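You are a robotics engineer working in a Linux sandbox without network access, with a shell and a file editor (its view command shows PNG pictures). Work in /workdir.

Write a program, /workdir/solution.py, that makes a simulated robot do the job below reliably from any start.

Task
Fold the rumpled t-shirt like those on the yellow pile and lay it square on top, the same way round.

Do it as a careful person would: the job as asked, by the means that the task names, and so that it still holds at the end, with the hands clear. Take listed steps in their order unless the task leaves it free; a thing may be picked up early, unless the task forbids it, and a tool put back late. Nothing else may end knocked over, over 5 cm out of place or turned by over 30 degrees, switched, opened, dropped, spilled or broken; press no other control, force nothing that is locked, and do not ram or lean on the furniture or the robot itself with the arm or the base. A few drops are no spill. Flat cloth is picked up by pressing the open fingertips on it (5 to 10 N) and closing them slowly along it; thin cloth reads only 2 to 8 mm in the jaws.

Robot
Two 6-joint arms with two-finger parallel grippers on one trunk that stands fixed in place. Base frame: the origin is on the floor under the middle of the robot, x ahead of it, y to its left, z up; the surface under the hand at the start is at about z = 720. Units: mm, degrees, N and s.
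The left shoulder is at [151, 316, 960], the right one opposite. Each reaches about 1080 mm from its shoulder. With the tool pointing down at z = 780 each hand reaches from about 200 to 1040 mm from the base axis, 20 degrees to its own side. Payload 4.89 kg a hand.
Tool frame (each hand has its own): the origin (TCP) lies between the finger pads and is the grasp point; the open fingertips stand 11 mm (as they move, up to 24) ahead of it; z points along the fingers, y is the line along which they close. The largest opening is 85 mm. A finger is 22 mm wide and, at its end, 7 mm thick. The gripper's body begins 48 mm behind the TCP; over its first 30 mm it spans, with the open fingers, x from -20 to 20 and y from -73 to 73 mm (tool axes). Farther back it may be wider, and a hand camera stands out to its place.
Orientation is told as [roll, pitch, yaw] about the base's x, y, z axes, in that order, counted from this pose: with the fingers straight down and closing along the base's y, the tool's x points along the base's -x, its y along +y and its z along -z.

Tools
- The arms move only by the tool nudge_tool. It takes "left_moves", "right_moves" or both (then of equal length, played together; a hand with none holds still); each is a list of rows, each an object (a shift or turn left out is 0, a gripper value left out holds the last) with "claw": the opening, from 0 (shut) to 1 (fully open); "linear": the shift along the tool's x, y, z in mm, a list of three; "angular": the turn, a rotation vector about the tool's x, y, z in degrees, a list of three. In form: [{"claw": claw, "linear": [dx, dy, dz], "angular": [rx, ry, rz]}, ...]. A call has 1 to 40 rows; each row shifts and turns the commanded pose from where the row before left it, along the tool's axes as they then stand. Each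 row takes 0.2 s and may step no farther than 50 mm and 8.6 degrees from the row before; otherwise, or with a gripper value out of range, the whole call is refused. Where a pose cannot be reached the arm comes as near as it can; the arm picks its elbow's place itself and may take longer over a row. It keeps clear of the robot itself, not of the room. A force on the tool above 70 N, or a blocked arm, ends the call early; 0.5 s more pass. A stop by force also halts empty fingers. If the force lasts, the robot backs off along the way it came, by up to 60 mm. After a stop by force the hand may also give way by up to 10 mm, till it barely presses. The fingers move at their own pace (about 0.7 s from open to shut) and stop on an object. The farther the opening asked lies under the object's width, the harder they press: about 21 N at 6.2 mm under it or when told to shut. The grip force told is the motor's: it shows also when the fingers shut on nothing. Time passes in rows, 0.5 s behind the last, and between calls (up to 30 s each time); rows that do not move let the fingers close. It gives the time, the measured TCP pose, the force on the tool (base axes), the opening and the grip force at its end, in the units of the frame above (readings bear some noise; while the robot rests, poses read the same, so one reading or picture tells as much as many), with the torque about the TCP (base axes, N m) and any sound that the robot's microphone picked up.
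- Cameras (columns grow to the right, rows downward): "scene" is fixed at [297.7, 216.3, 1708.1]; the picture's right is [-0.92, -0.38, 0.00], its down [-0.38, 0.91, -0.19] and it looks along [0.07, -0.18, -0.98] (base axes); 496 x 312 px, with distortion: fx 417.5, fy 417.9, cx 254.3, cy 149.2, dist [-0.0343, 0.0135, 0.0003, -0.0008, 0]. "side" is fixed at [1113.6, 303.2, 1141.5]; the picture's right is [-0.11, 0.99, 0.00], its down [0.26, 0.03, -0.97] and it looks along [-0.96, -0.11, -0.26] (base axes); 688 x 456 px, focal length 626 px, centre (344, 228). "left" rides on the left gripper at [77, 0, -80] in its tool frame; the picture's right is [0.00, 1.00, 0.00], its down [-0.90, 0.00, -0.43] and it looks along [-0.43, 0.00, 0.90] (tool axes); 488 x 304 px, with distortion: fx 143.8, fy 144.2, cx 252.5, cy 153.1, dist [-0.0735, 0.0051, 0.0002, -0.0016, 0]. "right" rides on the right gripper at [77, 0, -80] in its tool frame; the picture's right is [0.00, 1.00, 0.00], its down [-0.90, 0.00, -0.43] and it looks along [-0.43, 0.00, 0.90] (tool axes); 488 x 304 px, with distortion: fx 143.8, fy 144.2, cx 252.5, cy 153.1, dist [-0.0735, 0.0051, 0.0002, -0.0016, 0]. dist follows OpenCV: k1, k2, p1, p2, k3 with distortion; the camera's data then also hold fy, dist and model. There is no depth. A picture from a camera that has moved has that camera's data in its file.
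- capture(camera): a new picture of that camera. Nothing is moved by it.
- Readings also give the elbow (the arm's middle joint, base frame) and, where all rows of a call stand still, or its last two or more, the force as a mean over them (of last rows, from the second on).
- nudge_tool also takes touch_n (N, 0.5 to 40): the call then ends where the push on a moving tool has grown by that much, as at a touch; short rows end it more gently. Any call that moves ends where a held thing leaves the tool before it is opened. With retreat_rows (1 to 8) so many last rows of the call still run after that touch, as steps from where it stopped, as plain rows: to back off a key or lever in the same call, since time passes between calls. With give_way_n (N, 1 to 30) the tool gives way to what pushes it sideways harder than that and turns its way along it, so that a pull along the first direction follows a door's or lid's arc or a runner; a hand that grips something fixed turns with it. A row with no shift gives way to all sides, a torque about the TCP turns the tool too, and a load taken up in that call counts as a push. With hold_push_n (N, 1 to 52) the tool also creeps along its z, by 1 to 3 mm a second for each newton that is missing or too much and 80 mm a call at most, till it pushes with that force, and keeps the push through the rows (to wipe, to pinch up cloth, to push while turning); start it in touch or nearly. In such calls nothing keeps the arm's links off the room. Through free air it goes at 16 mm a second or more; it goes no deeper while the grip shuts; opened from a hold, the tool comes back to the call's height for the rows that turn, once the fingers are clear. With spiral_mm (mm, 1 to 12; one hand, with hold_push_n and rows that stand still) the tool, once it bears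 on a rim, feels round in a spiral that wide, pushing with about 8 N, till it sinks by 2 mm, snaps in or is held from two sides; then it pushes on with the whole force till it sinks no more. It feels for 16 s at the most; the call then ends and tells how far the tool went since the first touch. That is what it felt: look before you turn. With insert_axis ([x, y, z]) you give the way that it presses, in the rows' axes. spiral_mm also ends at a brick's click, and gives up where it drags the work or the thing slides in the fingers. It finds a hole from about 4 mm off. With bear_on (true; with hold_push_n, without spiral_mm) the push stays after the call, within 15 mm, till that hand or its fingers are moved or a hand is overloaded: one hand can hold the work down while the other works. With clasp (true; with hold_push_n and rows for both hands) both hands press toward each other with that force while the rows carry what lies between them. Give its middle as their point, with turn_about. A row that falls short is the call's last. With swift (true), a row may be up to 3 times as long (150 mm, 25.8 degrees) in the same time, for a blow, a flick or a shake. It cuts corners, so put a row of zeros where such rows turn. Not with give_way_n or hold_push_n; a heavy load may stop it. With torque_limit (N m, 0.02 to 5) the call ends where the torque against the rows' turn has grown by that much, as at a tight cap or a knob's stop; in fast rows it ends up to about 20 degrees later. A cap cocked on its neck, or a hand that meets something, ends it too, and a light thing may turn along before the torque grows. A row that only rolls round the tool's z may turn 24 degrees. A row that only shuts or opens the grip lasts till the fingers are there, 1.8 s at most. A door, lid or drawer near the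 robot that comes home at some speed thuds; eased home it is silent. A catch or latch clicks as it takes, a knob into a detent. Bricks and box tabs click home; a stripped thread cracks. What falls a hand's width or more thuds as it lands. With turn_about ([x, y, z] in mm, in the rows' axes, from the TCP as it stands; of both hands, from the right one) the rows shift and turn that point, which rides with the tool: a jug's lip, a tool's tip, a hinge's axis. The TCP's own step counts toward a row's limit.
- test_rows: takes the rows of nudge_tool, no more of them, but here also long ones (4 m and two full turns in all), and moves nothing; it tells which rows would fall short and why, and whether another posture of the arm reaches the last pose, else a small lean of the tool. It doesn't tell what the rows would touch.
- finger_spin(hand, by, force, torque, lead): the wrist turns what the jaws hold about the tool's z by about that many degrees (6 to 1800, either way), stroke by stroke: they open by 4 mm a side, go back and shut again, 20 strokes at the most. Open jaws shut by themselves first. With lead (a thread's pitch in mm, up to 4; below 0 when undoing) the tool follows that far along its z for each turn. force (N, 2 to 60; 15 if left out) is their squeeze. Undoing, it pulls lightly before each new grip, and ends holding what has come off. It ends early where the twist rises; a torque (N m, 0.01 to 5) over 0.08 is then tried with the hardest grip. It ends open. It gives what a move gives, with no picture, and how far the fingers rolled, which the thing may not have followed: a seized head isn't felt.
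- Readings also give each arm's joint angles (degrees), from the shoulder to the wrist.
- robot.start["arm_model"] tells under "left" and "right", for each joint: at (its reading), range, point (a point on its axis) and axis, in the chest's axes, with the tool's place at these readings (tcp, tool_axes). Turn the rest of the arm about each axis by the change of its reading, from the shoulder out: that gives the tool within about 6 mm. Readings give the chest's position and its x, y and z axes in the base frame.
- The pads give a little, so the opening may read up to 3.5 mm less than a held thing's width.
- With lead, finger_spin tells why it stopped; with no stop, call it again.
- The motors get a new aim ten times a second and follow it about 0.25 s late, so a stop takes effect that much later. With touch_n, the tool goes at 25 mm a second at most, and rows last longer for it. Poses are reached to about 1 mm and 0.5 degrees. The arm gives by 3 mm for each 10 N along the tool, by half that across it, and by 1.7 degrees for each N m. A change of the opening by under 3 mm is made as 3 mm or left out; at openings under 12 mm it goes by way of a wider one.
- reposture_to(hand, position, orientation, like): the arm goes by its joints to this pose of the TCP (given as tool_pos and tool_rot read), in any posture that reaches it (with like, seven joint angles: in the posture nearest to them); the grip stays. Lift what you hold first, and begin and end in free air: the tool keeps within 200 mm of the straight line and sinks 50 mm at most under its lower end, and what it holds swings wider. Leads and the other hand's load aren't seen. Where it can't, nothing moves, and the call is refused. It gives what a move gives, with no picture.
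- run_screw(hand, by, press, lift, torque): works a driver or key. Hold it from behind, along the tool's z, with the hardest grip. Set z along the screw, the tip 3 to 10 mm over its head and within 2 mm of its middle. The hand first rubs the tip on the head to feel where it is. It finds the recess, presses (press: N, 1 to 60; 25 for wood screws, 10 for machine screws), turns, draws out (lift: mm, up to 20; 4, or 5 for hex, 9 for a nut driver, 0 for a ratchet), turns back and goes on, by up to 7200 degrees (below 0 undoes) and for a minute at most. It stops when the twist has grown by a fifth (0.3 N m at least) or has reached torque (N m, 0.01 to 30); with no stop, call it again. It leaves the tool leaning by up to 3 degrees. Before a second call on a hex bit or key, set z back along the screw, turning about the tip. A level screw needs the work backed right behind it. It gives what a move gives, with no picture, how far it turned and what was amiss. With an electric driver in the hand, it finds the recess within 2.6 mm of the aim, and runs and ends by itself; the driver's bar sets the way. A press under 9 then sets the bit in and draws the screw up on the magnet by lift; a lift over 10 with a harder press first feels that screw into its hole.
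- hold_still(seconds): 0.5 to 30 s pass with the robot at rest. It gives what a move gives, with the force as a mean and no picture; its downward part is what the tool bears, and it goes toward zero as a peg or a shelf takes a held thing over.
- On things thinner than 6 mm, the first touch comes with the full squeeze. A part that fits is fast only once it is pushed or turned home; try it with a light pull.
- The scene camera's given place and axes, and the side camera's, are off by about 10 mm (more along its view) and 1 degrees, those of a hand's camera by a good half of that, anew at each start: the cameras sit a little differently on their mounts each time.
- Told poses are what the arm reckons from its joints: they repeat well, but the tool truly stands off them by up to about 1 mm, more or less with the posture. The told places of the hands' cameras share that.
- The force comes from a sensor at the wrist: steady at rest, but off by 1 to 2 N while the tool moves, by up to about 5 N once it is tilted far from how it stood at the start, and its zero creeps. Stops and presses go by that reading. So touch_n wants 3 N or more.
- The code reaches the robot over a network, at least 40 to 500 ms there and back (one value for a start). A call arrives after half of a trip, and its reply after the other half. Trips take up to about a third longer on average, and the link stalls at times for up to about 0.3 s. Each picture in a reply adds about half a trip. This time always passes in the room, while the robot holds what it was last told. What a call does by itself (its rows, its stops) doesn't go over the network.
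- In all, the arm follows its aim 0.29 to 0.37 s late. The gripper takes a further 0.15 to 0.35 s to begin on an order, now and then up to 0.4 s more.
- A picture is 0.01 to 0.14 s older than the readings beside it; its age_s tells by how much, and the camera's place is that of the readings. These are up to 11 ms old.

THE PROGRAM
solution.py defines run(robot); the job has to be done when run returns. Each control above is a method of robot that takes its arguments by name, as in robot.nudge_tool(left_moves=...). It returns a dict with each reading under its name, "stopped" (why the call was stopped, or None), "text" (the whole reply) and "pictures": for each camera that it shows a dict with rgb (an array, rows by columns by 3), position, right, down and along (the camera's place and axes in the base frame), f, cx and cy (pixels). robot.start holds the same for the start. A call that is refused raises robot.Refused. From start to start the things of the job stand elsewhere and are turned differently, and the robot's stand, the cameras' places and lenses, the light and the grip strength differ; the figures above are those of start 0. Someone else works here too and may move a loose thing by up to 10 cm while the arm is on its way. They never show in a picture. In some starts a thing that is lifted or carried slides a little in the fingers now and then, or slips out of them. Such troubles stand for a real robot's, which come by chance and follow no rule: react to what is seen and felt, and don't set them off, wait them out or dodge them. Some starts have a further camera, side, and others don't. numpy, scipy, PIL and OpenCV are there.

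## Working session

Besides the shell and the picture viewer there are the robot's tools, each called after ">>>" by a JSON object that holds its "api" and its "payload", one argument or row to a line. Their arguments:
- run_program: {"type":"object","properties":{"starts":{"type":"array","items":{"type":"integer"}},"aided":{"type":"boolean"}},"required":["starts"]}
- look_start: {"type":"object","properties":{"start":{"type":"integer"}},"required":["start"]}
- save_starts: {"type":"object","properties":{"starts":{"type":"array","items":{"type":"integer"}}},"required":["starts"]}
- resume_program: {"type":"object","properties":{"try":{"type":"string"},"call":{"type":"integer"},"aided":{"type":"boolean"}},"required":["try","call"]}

Start 0 reads:
t: 0.0
left_tool_pos: [356.9, 501.5, 1025.5]
left_tool_rot: [0.0, 0.0, 0.0]
left_contact_force: [0.0, 0.0, 0.0]
left_torque: [0.0, 0.0, 0.0]
left_opening: 85.1
left_grasp_force: 0.0
left_joint angles: [-41.2, -29.6, 0.0, 128.7, 99.1, 90.0, -41.2]
left_elbow: [-93.0, 276.9, 1330.0]
right_tool_pos: [560.1, 12.6, 1075.5]
right_tool_rot: [0.1, 0.0, 0.0]
right_contact_force: [0.0, 0.0, 0.0]
right_torque: [0.0, 0.0, 0.0]
right_opening: 85.1
right_grasp_force: 0.0
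right_joint angles: [29.2, 21.7, 0.0, 73.8, 95.6, 90.0, 29.2]
right_elbow: [193.9, -337.0, 1355.0]
chest position: [0.1, -0.1, 960.0]
chest axes: [[1.0, 0.0, 0.0], [0.0, 1.0, 0.0], [0.0, 0.0, 1.0]]
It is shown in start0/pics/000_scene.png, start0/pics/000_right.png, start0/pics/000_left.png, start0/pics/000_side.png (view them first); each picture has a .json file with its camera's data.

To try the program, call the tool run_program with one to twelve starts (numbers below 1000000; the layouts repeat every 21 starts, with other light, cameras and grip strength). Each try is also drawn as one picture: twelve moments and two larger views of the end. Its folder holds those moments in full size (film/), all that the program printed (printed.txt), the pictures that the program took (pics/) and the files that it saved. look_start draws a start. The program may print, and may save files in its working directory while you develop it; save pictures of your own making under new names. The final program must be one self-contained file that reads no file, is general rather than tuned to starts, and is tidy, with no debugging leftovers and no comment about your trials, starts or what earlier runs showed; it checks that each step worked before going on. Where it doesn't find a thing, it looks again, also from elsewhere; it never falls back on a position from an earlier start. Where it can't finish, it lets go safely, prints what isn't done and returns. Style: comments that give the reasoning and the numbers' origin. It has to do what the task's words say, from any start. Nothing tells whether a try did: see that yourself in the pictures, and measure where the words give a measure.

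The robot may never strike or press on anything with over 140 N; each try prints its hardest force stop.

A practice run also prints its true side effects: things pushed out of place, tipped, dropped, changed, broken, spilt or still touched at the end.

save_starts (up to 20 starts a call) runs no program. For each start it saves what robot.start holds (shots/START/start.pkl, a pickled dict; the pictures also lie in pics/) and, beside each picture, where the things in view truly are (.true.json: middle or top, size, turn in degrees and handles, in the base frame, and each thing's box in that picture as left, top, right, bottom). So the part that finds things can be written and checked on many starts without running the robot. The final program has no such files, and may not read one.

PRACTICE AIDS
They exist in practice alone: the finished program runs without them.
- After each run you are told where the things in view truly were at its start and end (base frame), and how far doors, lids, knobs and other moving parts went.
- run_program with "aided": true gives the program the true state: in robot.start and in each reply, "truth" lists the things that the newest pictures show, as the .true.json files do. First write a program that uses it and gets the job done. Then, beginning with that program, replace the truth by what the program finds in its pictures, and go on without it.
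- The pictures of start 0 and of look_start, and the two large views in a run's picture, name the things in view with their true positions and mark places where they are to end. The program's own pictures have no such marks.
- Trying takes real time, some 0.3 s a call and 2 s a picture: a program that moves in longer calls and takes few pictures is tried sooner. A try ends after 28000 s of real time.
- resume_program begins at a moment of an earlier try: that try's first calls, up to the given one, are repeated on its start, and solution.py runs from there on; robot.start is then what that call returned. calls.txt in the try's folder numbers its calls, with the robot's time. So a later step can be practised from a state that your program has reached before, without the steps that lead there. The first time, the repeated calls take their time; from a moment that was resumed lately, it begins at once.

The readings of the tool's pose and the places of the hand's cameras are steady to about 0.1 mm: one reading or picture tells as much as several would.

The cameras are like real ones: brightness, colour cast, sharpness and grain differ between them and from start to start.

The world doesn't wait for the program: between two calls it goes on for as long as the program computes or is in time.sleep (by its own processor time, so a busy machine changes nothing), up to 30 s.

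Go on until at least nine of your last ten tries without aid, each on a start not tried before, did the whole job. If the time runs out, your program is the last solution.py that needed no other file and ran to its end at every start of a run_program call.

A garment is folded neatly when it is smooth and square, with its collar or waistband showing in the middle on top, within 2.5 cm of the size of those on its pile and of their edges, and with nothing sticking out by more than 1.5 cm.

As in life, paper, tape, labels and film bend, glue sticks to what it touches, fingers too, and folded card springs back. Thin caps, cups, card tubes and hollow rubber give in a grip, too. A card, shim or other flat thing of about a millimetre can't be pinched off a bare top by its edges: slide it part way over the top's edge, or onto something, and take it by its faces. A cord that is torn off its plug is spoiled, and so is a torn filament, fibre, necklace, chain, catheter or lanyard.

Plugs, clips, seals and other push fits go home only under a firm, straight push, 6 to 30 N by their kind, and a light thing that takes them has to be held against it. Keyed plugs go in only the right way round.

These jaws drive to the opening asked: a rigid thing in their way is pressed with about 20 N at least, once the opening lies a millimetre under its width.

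```bash
cd /workdir; ls -laR . | head -50; cat start0/pics/*.json; nproc; free -g; python3 -V; pip list 2>/dev/null
```

```text
.:
total 16
drwxr-xr-x  4 agent agent 4096 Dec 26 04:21 .
drwxr-xr-x 22 root  root  4096 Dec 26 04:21 ..
drwxr-xr-x  2 agent agent 4096 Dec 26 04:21 pics
drwxr-xr-x  3 agent agent 4096 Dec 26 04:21 start0

./pics:
total 8
drwxr-xr-x 2 agent agent 4096 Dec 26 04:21 .
drwxr-xr-x 4 agent agent 4096 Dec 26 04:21 ..

./start0:
total 12
drwxr-xr-x 3 agent agent 4096 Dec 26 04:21 .
drwxr-xr-x 4 agent agent 4096 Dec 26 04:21 ..
drwxr-xr-x 2 agent agent 4096 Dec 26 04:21 pics

./start0/pics:
total 988
drwxr-xr-x 2 agent agent   4096 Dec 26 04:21 .
drwxr-xr-x 3 agent agent   4096 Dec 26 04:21 ..
-rw-r--r-- 1 agent agent    272 Jan  1  1970 000_left.json
-rw-r--r-- 1 agent agent 195446 Jan  1  1970 000_left.png
-rw-r--r-- 1 agent agent    270 Jan  1  1970 000_right.json
-rw-r--r-- 1 agent agent 221906 Jan  1  1970 000_right.png
-rw-r--r-- 1 agent agent    276 Jan  1  1970 000_scene.json
-rw-r--r-- 1 agent agent 186404 Jan  1  1970 000_scene.png
-rw-r--r-- 1 agent agent    197 Jan  1  1970 000_side.json
-rw-r--r-- 1 agent agent 375292 Jan  1  1970 000_side.png
{"position": [279.6, 502.6, 1105.1], "right": [-0.0003, 1.0, 0.0002], "down": [0.9026, 0.0001, 0.4304], "along": [0.4304, 0.0003, -0.9027], "f": 143.8, "cx": 252.5, "cy": 153.1, "fy": 144.2, "dist": [-0.0735, 0.0051, 0.0002, -0.0016, 0], "model": "radial", "age_s": 0.038}{"position": [483.0, 12.6, 1155.4], "right": [0.0001, 1.0, 0.0022], "down": [0.9026, -0.001, 0.4304], "along": [0.4304, 0.0019, -0.9026], "f": 143.8, "cx": 252.5, "cy": 153.1, "fy": 144.2, "dist": [-0.0735, 0.0051, 0.0002, -0.0016, 0], "model": "radial", "age_s": 0.046}{"position": [297.7, 216.3, 1708.1], "right": [-0.9231, -0.3845,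 0.0], "down": [-0.3774, 0.9061, -0.1913], "along": [0.0736, -0.1766, -0.9815], "f": 417.5, "cx": 254.3, "cy": 149.2, "fy": 417.9, "dist": [-0.0343, 0.0135, 0.0003, -0.0008, 0], "model": "radial", "age_s": 0.046}{"position": [1113.6, 303.2, 1141.5], "right": [-0.1146, 0.9934, 0.0], "down": [0.2585, 0.0298, -0.9655], "along": [-0.9592, -0.1107, -0.2602], "f": 626.4, "cx": 344.0, "cy": 228.0, "age_s": 0.032}2
               total        used        free      shared  buff/cache   available
Mem:               3           0           3           0           0           3
Swap:              0           0           0
Python 3.13.15
```

View /workdir/start0/pics/000_scene.png

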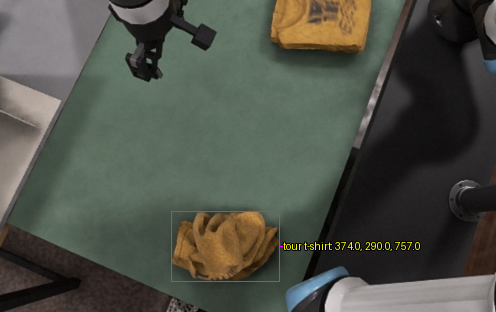

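View /workdir/start0/pics/000_right.png

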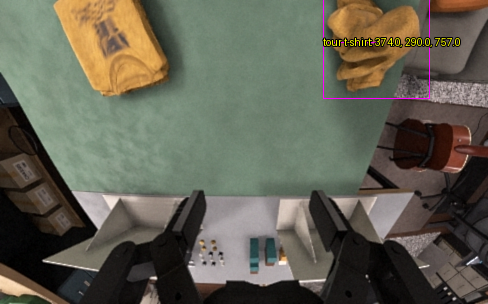

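View /workdir/start0/pics/000_left.png

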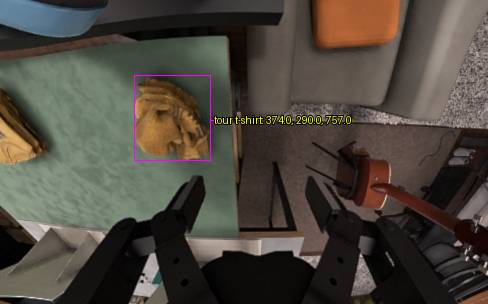

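View /workdir/start0/pics/000_side.png

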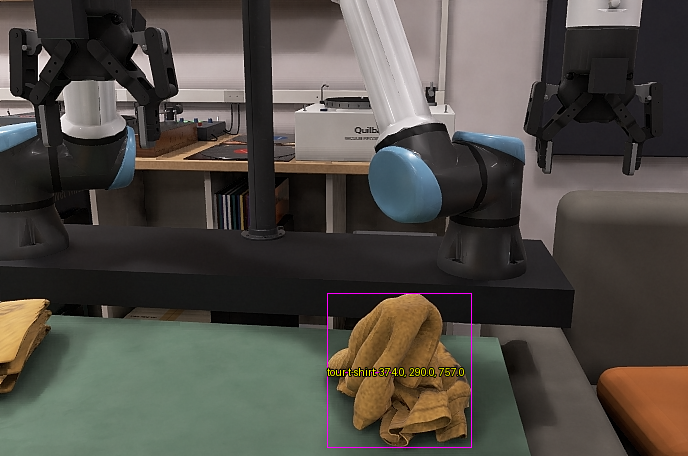

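>>> {"api": "save_starts", "payload": {
  "starts": [0,1,2,3,4,5,6,7,8,9,10,11,12,13,14,15,16,17,18,19]
}}

```text
shots/0: start.pkl, pics/000_scene.true.json, pics/000_right.true.json, pics/000_left.true.json, pics/000_side.true.json
shots/1: start.pkl, pics/000_scene.true.json, pics/000_right.true.json, pics/000_left.true.json, pics/000_side.true.json
shots/2: start.pkl, pics/000_scene.true.json, pics/000_right.true.json, pics/000_left.true.json, pics/000_side.true.json
shots/3: start.pkl, pics/000_scene.true.json, pics/000_right.true.json, pics/000_left.true.json, pics/000_side.true.json
shots/4: start.pkl, pics/000_scene.true.json, pics/000_right.true.json, pics/000_left.true.json, pics/000_side.true.json
shots/5: start.pkl, pics/000_scene.true.json, pics/000_right.true.json, pics/000_left.true.json, pics/000_side.true.json
shots/6: start.pkl, pics/000_scene.true.json, pics/000_right.true.json, pics/000_left.true.json, pics/000_side.true.json
shots/7: start.pkl, pics/000_scene.true.json, pics/000_right.true.json, pics/000_left.true.json, pics/000_side.true.json
shots/8: start.pkl, pics/000_scene.true.json, pics/000_right.true.json, pics/000_left.true.json, pics/000_side.true.json
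shots/9: start.pkl, pics/000_scene.true.json, pics/000_right.true.json, pics/000_left.true.json, pics/000_side.true.json
shots/10: start.pkl, pics/000_scene.true.json, pics/000_right.true.json, pics/000_left.true.json, pics/000_side.true.json
shots/11: start.pkl, pics/000_scene.true.json, pics/000_right.true.json, pics/000_left.true.json, pics/000_side.true.json
shots/12: start.pkl, pics/000_scene.true.json, pics/000_right.true.json, pics/000_left.true.json, pics/000_side.true.json
shots/13: start.pkl, pics/000_scene.true.json, pics/000_right.true.json, pics/000_left.true.json, pics/000_side.true.json
shots/14: start.pkl, pics/000_scene.true.json, pics/000_right.true.json, pics/000_left.true.json, pics/000_side.true.json
shots/15: start.pkl, pics/000_scene.true.json, pics/000_right.true.json, pics/000_left.true.json, pics/000_side.true.json
shots/16: start.pkl, pics/000_scene.true.json, pics/000_right.true.json, pics/000_left.true.json, pics/000_side.true.json
shots/17: start.pkl, pics/000_scene.true.json, pics/000_right.true.json, pics/000_left.true.json, pics/000_side.true.json
shots/18: start.pkl, pics/000_scene.true.json, pics/000_right.true.json, pics/000_left.true.json, pics/000_side.true.json
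shots/19: start.pkl, pics/000_scene.true.json, pics/000_right.true.json, pics/000_left.true.json, pics/000_side.true.json
```

>>> {"api": "look_start", "payload": {
  "start": 1
}}

```text
t: 0.0
left_tool_pos: [363.8, 537.9, 1090.4]
left_tool_rot: [0.1, 0.0, 0.0]
left_contact_force: [0.0, 0.0, 0.0]
left_torque: [0.0, 0.0, 0.0]
left_opening: 85.1
left_grasp_force: 0.0
left_joint angles: [-45.5, -27.3, 0.0, 118.1, 90.8, 90.1, -45.4]
left_elbow: [-71.9, 276.0, 1338.0]
right_tool_pos: [471.8, 50.4, 1075.0]
right_tool_rot: [0.0, 0.0, 0.0]
right_contact_force: [0.0, 0.0, 0.0]
right_torque: [0.0, 0.0, 0.0]
right_opening: 85.1
right_grasp_force: 0.1
right_joint angles: [36.4, 16.7, 0.0, 80.7, 97.3, 90.0, 36.4]
right_elbow: [153.7, -341.7, 1366.9]
chest position: [0.1, -0.0, 960.0]
chest axes: [[1.0, 0.0, 0.0], [0.0, 1.0, 0.0], [0.0, 0.0, 1.0]]
pictures: runs/002_start1/pics/000_scene.png, runs/002_start1/pics/000_right.png, runs/002_start1/pics/000_left.png, runs/002_start1/pics/000_side.png
```

```bash
cd /workdir; cat shots/0/pics/*.true.json; echo; cat shots/1/pics/*.true.json; echo; python3 -c "
import pickle
d=pickle.load(open('shots/0/start.pkl','rb'))
for k,v in d.items():
    if k=='pictures':
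        for c,p in v.items(): print(c,{a:(b if a!='rgb' else b.shape) for a,b in p.items()})
    else: print(k,':',v)
"; python3 -c "
import cv2,scipy,numpy,PIL; print(cv2.__version__,scipy.__version__,numpy.__version__,PIL.__version__)
import importlib
for m in ['matplotlib','skimage','sklearn','torch','numba','mujoco']:
    try: importlib.import_module(m); print(m,'ok')
    except Exception as e: print(m,'no')
"; which gcc cc g++ clang
```

```text
{"time_s": 0.0, "things": [{"name": "tour t-shirt", "centre": [374.0, 290.0, 757.0], "corners": [[469.0, 370.0, 725.0], [274.0, 293.0, 727.0], [276.0, 206.0, 728.0], [488.0, 277.0, 730.0]], "top_z": 856.0, "own_corners": [[342.0, 212.0, 722.0], [350.0, 305.0, 722.0], [476.0, 278.0, 721.0], [286.0, 255.0, 721.0]], "lies_open": 0.17, "neck": [464.0, 356.0, 727.0], "box": [134, 75, 210, 160]}]}{"time_s": 0.0, "things": [{"name": "tour t-shirt", "centre": [374.0, 290.0, 757.0], "corners": [[469.0, 370.0, 725.0], [274.0, 293.0, 727.0], [276.0, 206.0, 728.0], [488.0, 277.0, 730.0]], "top_z": 856.0, "own_corners": [[342.0, 212.0, 722.0], [350.0, 305.0, 722.0], [476.0, 278.0, 721.0], [286.0, 255.0, 721.0]], "lies_open": 0.17, "neck": [464.0, 356.0, 727.0], "box": [323, -13, 429, 98]}]}{"time_s": 0.0, "things": [{"name": "tour t-shirt", "centre": [374.0, 290.0, 757.0], "corners": [[469.0, 370.0, 725.0], [274.0, 293.0, 727.0], [276.0, 206.0, 728.0], [488.0, 277.0, 730.0]], "top_z": 856.0, "own_corners": [[342.0, 212.0, 722.0], [350.0, 305.0, 722.0], [476.0, 278.0, 721.0], [286.0, 255.0, 721.0]], "lies_open": 0.17, "neck": [464.0, 356.0, 727.0], "box": [171, 211, 279, 281]}]}{"time_s": 0.0, "things": [{"name": "tour t-shirt", "centre": [374.0, 290.0, 757.0], "corners": [[469.0, 370.0, 725.0], [274.0, 293.0, 727.0], [276.0, 206.0, 728.0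], [488.0, 277.0, 730.0]], "top_z": 856.0, "own_corners": [[342.0, 212.0, 722.0], [350.0, 305.0, 722.0], [476.0, 278.0, 721.0], [286.0, 255.0, 721.0]], "lies_open": 0.17, "neck": [464.0, 356.0, 727.0], "box": [327, 293, 471, 447]}]}
{"time_s": 0.0, "things": [{"name": "tour t-shirt", "centre": [443.0, 213.0, 757.0], "corners": [[465.0, 334.0, 725.0], [365.0, 151.0, 727.0], [422.0, 85.0, 728.0], [539.0, 275.0, 730.0]], "top_z": 856.0, "own_corners": [[469.0, 132.0, 722.0], [416.0, 208.0, 722.0], [530.0, 268.0, 721.0], [398.0, 129.0, 721.0]], "lies_open": 0.17, "neck": [471.0, 320.0, 727.0], "box": [121, 111, 193, 165]}]}{"time_s": 0.0, "things": [{"name": "tour t-shirt", "centre": [443.0, 213.0, 757.0], "corners": [[465.0, 334.0, 725.0], [365.0, 151.0, 727.0], [422.0, 85.0, 728.0], [539.0, 275.0, 730.0]], "top_z": 856.0, "own_corners": [[469.0, 132.0, 722.0], [416.0, 208.0, 722.0], [530.0, 268.0, 721.0], [398.0, 129.0, 721.0]], "lies_open": 0.17, "neck": [471.0, 320.0, 727.0], "box": [265, 67, 349, 134]}]}{"time_s": 0.0, "things": [{"name": "tour t-shirt", "centre": [443.0, 213.0, 757.0], "corners": [[465.0, 334.0, 725.0], [365.0, 151.0, 727.0], [422.0, 85.0, 728.0], [539.0, 275.0, 730.0]], "top_z": 856.0, "own_corners": [[469.0, 132.0, 722.0], [416.0, 208.0, 722.0], [530.0, 268.0, 721.0], [398.0, 129.0, 721.0]], "lies_open": 0.17, "neck": [471.0, 320.0, 727.0], "box": [181, 200, 297, 277]}]}{"time_s": 0.0, "things": [{"name": "tour t-shirt", "centre": [443.0, 213.0, 757.0], "corners": [[465.0, 334.0, 725.0], [365.0, 151.0, 727.0], [422.0, 85.0, 728.0], [539.0, 275.0, 730.0]], "top_z": 856.0, "own_corners": [[469.0, 132.0, 722.0], [416.0, 208.0, 722.0], [530.0, 268.0, 721.0], [398.0, 129.0, 721.0]], "lies_open": 0.17, "neck": [471.0, 320.0, 727.0], "box": [183, 300, 410,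 456]}]}
stopped : None
text : t: 0.0
left_tool_pos: [356.9, 501.5, 1025.5]
left_tool_rot: [0.0, 0.0, 0.0]
left_contact_force: [0.0, 0.0, 0.0]
left_torque: [0.0, 0.0, 0.0]
left_opening: 85.1
left_grasp_force: 0.0
left_joint angles: [-41.2, -29.6, 0.0, 128.7, 99.1, 90.0, -41.2]
left_elbow: [-93.0, 276.9, 1330.0]
right_tool_pos: [560.1, 12.6, 1075.5]
right_tool_rot: [0.1, 0.0, 0.0]
right_contact_force: [0.0, 0.0, 0.0]
right_torque: [0.0, 0.0, 0.0]
right_opening: 85.1
right_grasp_force: 0.0
right_joint angles: [29.2, 21.7, 0.0, 73.8, 95.6, 90.0, 29.2]
right_elbow: [193.9, -337.0, 1355.0]
chest position: [0.1, -0.1, 960.0]
chest axes: [[1.0, 0.0, 0.0], [0.0, 1.0, 0.0], [0.0, 0.0, 1.0]]
t : 0.0
left_tool_pos : [356.9, 501.5, 1025.5]
left_tool_rot : [0.0, 0.0, 0.0]
left_contact_force : [0.0, 0.0, 0.0]
left_torque : [0.0, 0.0, 0.0]
left_opening : 85.1
left_grasp_force : 0.0
left_joint angles : [-41.2, -29.6, 0.0, 128.7, 99.1, 90.0, -41.2]
left_elbow : [-93.0, 276.9, 1330.0]
right_tool_pos : [560.1, 12.6, 1075.5]
right_tool_rot : [0.1, 0.0, 0.0]
right_contact_force : [0.0, 0.0, 0.0]
right_torque : [0.0, 0.0, 0.0]
right_opening : 85.1
right_grasp_force : 0.0
right_joint angles : [29.2, 21.7, 0.0, 73.8, 95.6, 90.0, 29.2]
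right_elbow : [193.9, -337.0, 1355.0]
chest position : [0.1, -0.1, 960.0]
chest axes : [[1.0, 0.0, 0.0], [0.0, 1.0, 0.0], [0.0, 0.0, 1.0]]
scene {'position': array([ 297.7,  216.3, 1708.1]), 'right': array([-0.9231, -0.3845,  0.    ]), 'down': array([-0.3774,  0.9061, -0.1913]), 'along': array([ 0.0736, -0.1766, -0.9815]), 'f': 417.5, 'cx': 254.3, 'cy': 149.2, 'fy': 417.9, 'dist': array([-0.0343,  0.0135,  0.0003, -0.0008,  0.    ]), 'model': 'radial', 'age_s': 0.046, 'rgb': (312, 496, 3)}
right {'position': array([ 483. ,   12.6, 1155.4]), 'right': array([1.0e-04, 1.0e+00, 2.2e-03]), 'down': array([ 0.9026, -0.001 ,  0.4304]), 'along': array([ 0.4304,  0.0019, -0.9026]), 'f': 143.8, 'cx': 252.5, 'cy': 153.1, 'fy': 144.2, 'dist': array([-0.0735,  0.0051,  0.0002, -0.0016,  0.    ]), 'model': 'radial', 'age_s': 0.046, 'rgb': (304, 488, 3)}
left {'position': array([ 279.6,  502.6, 1105.1]), 'right': array([-3.e-04,  1.e+00,  2.e-04]), 'down': array([9.026e-01, 1.000e-04, 4.304e-01]), 'along': array([ 4.304e-01,  3.000e-04, -9.027e-01]), 'f': 143.8, 'cx': 252.5, 'cy': 153.1, 'fy': 144.2, 'dist': array([-0.0735,  0.0051,  0.0002, -0.0016,  0.    ]), 'model': 'radial', 'age_s': 0.038, 'rgb': (304, 488, 3)}
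side {'position': array([1113.6,  303.2, 1141.5]), 'right': array([-0.1146,  0.9934,  0.    ]), 'down': array([ 0.2585,  0.0298, -0.9655]), 'along': array([-0.9592, -0.1107, -0.2602]), 'f': 626.4, 'cx': 344.0, 'cy': 228.0, 'age_s': 0.032, 'rgb': (456, 688, 3)}
arm_model : {'left': {'at': [-41.17, -29.57, 0.0, 128.72, 99.15, 89.97, -41.16], 'range': [[-170.0, 170.0], [-95.0, 112.0], [0.0, 0.0], [2.0, 164.0], [-66.0, 273.0], [-170.0, 170.0], [-175.0, 175.0]], 'point': [[60.0, 420.0, 0.0], [150.8, 316.1, 0.0], [150.8, 316.1, 0.0], [-93.3, 276.7, 369.6], [198.1, 531.4, 307.3], [281.7, 435.8, 307.3], [357.0, 501.6, 207.3]], 'axis': [[0.0, 0.0, -1.0], [-0.6583, 0.7528, 0.0], [0.0, 0.0, 0.0], [-0.6583, 0.7528, 0.0], [0.6583, -0.7528, 0.0], [0.7528, 0.6583, 0.0], [-0.0003, 0.0003, 1.0]], 'slides': [False, False, False, False, False, False, False], 'tcp': [357.0, 501.6, 65.3], 'tool_axes': [[-1.0, -0.0002, -0.0003], [-0.0002, 1.0, -0.0003], [0.0003, -0.0003, -1.0]]}, 'right': {'at': [29.15, 21.68, 0.0, 73.81, 95.55, 89.95, 29.17], 'range': [[-170.0, 170.0], [-95.0, 112.0], [0.0, 0.0], [2.0, 164.0], [-66.0, 273.0], [-170.0, 170.0], [-175.0, 175.0]], 'point': [[60.0, -420.0, 0.0], [-7.2, -299.5, 0.0], [-7.2, -299.5, 0.0], [193.7, -337.4, 394.9], [534.5, -147.3, 357.4], [472.6, -36.4, 357.4], [560.0, 12.4, 257.6]], 'axis': [[0.0, 0.0, 1.0], [-0.4871, 0.8733, 0.0], [0.0, 0.0, 0.0], [-0.4871, 0.8733, 0.0], [0.4871, -0.8733, 0.0], [-0.8733, -0.4871, -0.0011], [0.0006, 0.0013, -1.0]], 'slides': [False, False, False, False, False, False, False], 'tcp': [560.1, 12.6, 115.5], 'tool_axes': [[-1.0, 0.0003, -0.0006], [0.0003, 1.0, 0.0013], [0.0006, 0.0013, -1.0]]}}
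4.12.0 1.16.1 2.3.5 12.3.0
matplotlib no
skimage no
sklearn no
torch no
numba no
mujoco okwhich: no gcc in (/usr/local/sbin:/usr/local/bin:/usr/sbin:/usr/bin:/sbin:/bin)
which: no cc in (/usr/local/sbin:/usr/local/bin:/usr/sbin:/usr/bin:/sbin:/bin)
which: no g++ in (/usr/local/sbin:/usr/local/bin:/usr/sbin:/usr/bin:/sbin:/bin)
which: no clang in (/usr/local/sbin:/usr/local/bin:/usr/sbin:/usr/bin:/sbin:/bin)
```

```bash
cd /workdir; mkdir -p tmp; cat > mont.py <<'E'
import sys,cv2,numpy as np
def mont(ims,cols,scale=1.0,labels=None):
    ims=[cv2.resize(i,None,fx=scale,fy=scale,interpolation=cv2.INTER_AREA if scale<1 else cv2.INTER_CUBIC) if scale!=1 else i.copy() for i in ims]
    ims=[i if i.ndim==3 else cv2.cvtColor(i,cv2.COLOR_GRAY2BGR) for i in ims]
    h=max(i.shape[0] for i in ims);w=max(i.shape[1] for i in ims)
    rows=(len(ims)+cols-1)//cols
    out=np.zeros((rows*h,cols*w,3),np.uint8)
    for k,i in enumerate(ims):
        if labels: 
            cv2.putText(i,str(labels[k]),(3,14),0,0.5,(0,0,0),3);cv2.putText(i,str(labels[k]),(3,14),0,0.5,(255,255,255),1)
        out[k//cols*h:k//cols*h+i.shape[0],k%cols*w:k%cols*w+i.shape[1]]=i
    return out
if __name__=='__main__':
    out,cols,scale=sys.argv[1],int(sys.argv[2]),float(sys.argv[3])
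    fs=sys.argv[4:]
    cv2.imwrite(out,mont([cv2.imread(f) for f in fs],cols,scale,['/'.join(f.split('/')[-3:]).replace('pics/','').replace('.png','') for f in fs]))
E
python3 mont.py tmp/a.png 4 0.9 $(for i in $(seq 0 19); do echo shots/$i/pics/000_scene.png; done)
python3 mont.py tmp/b.png 4 0.9 $(for i in $(seq 0 19); do echo shots/$i/pics/000_right.png; done)
python3 mont.py tmp/c.png 4 0.65 $(for i in $(seq 0 19); do echo shots/$i/pics/000_side.png; done)
```

```text
(no output)
```

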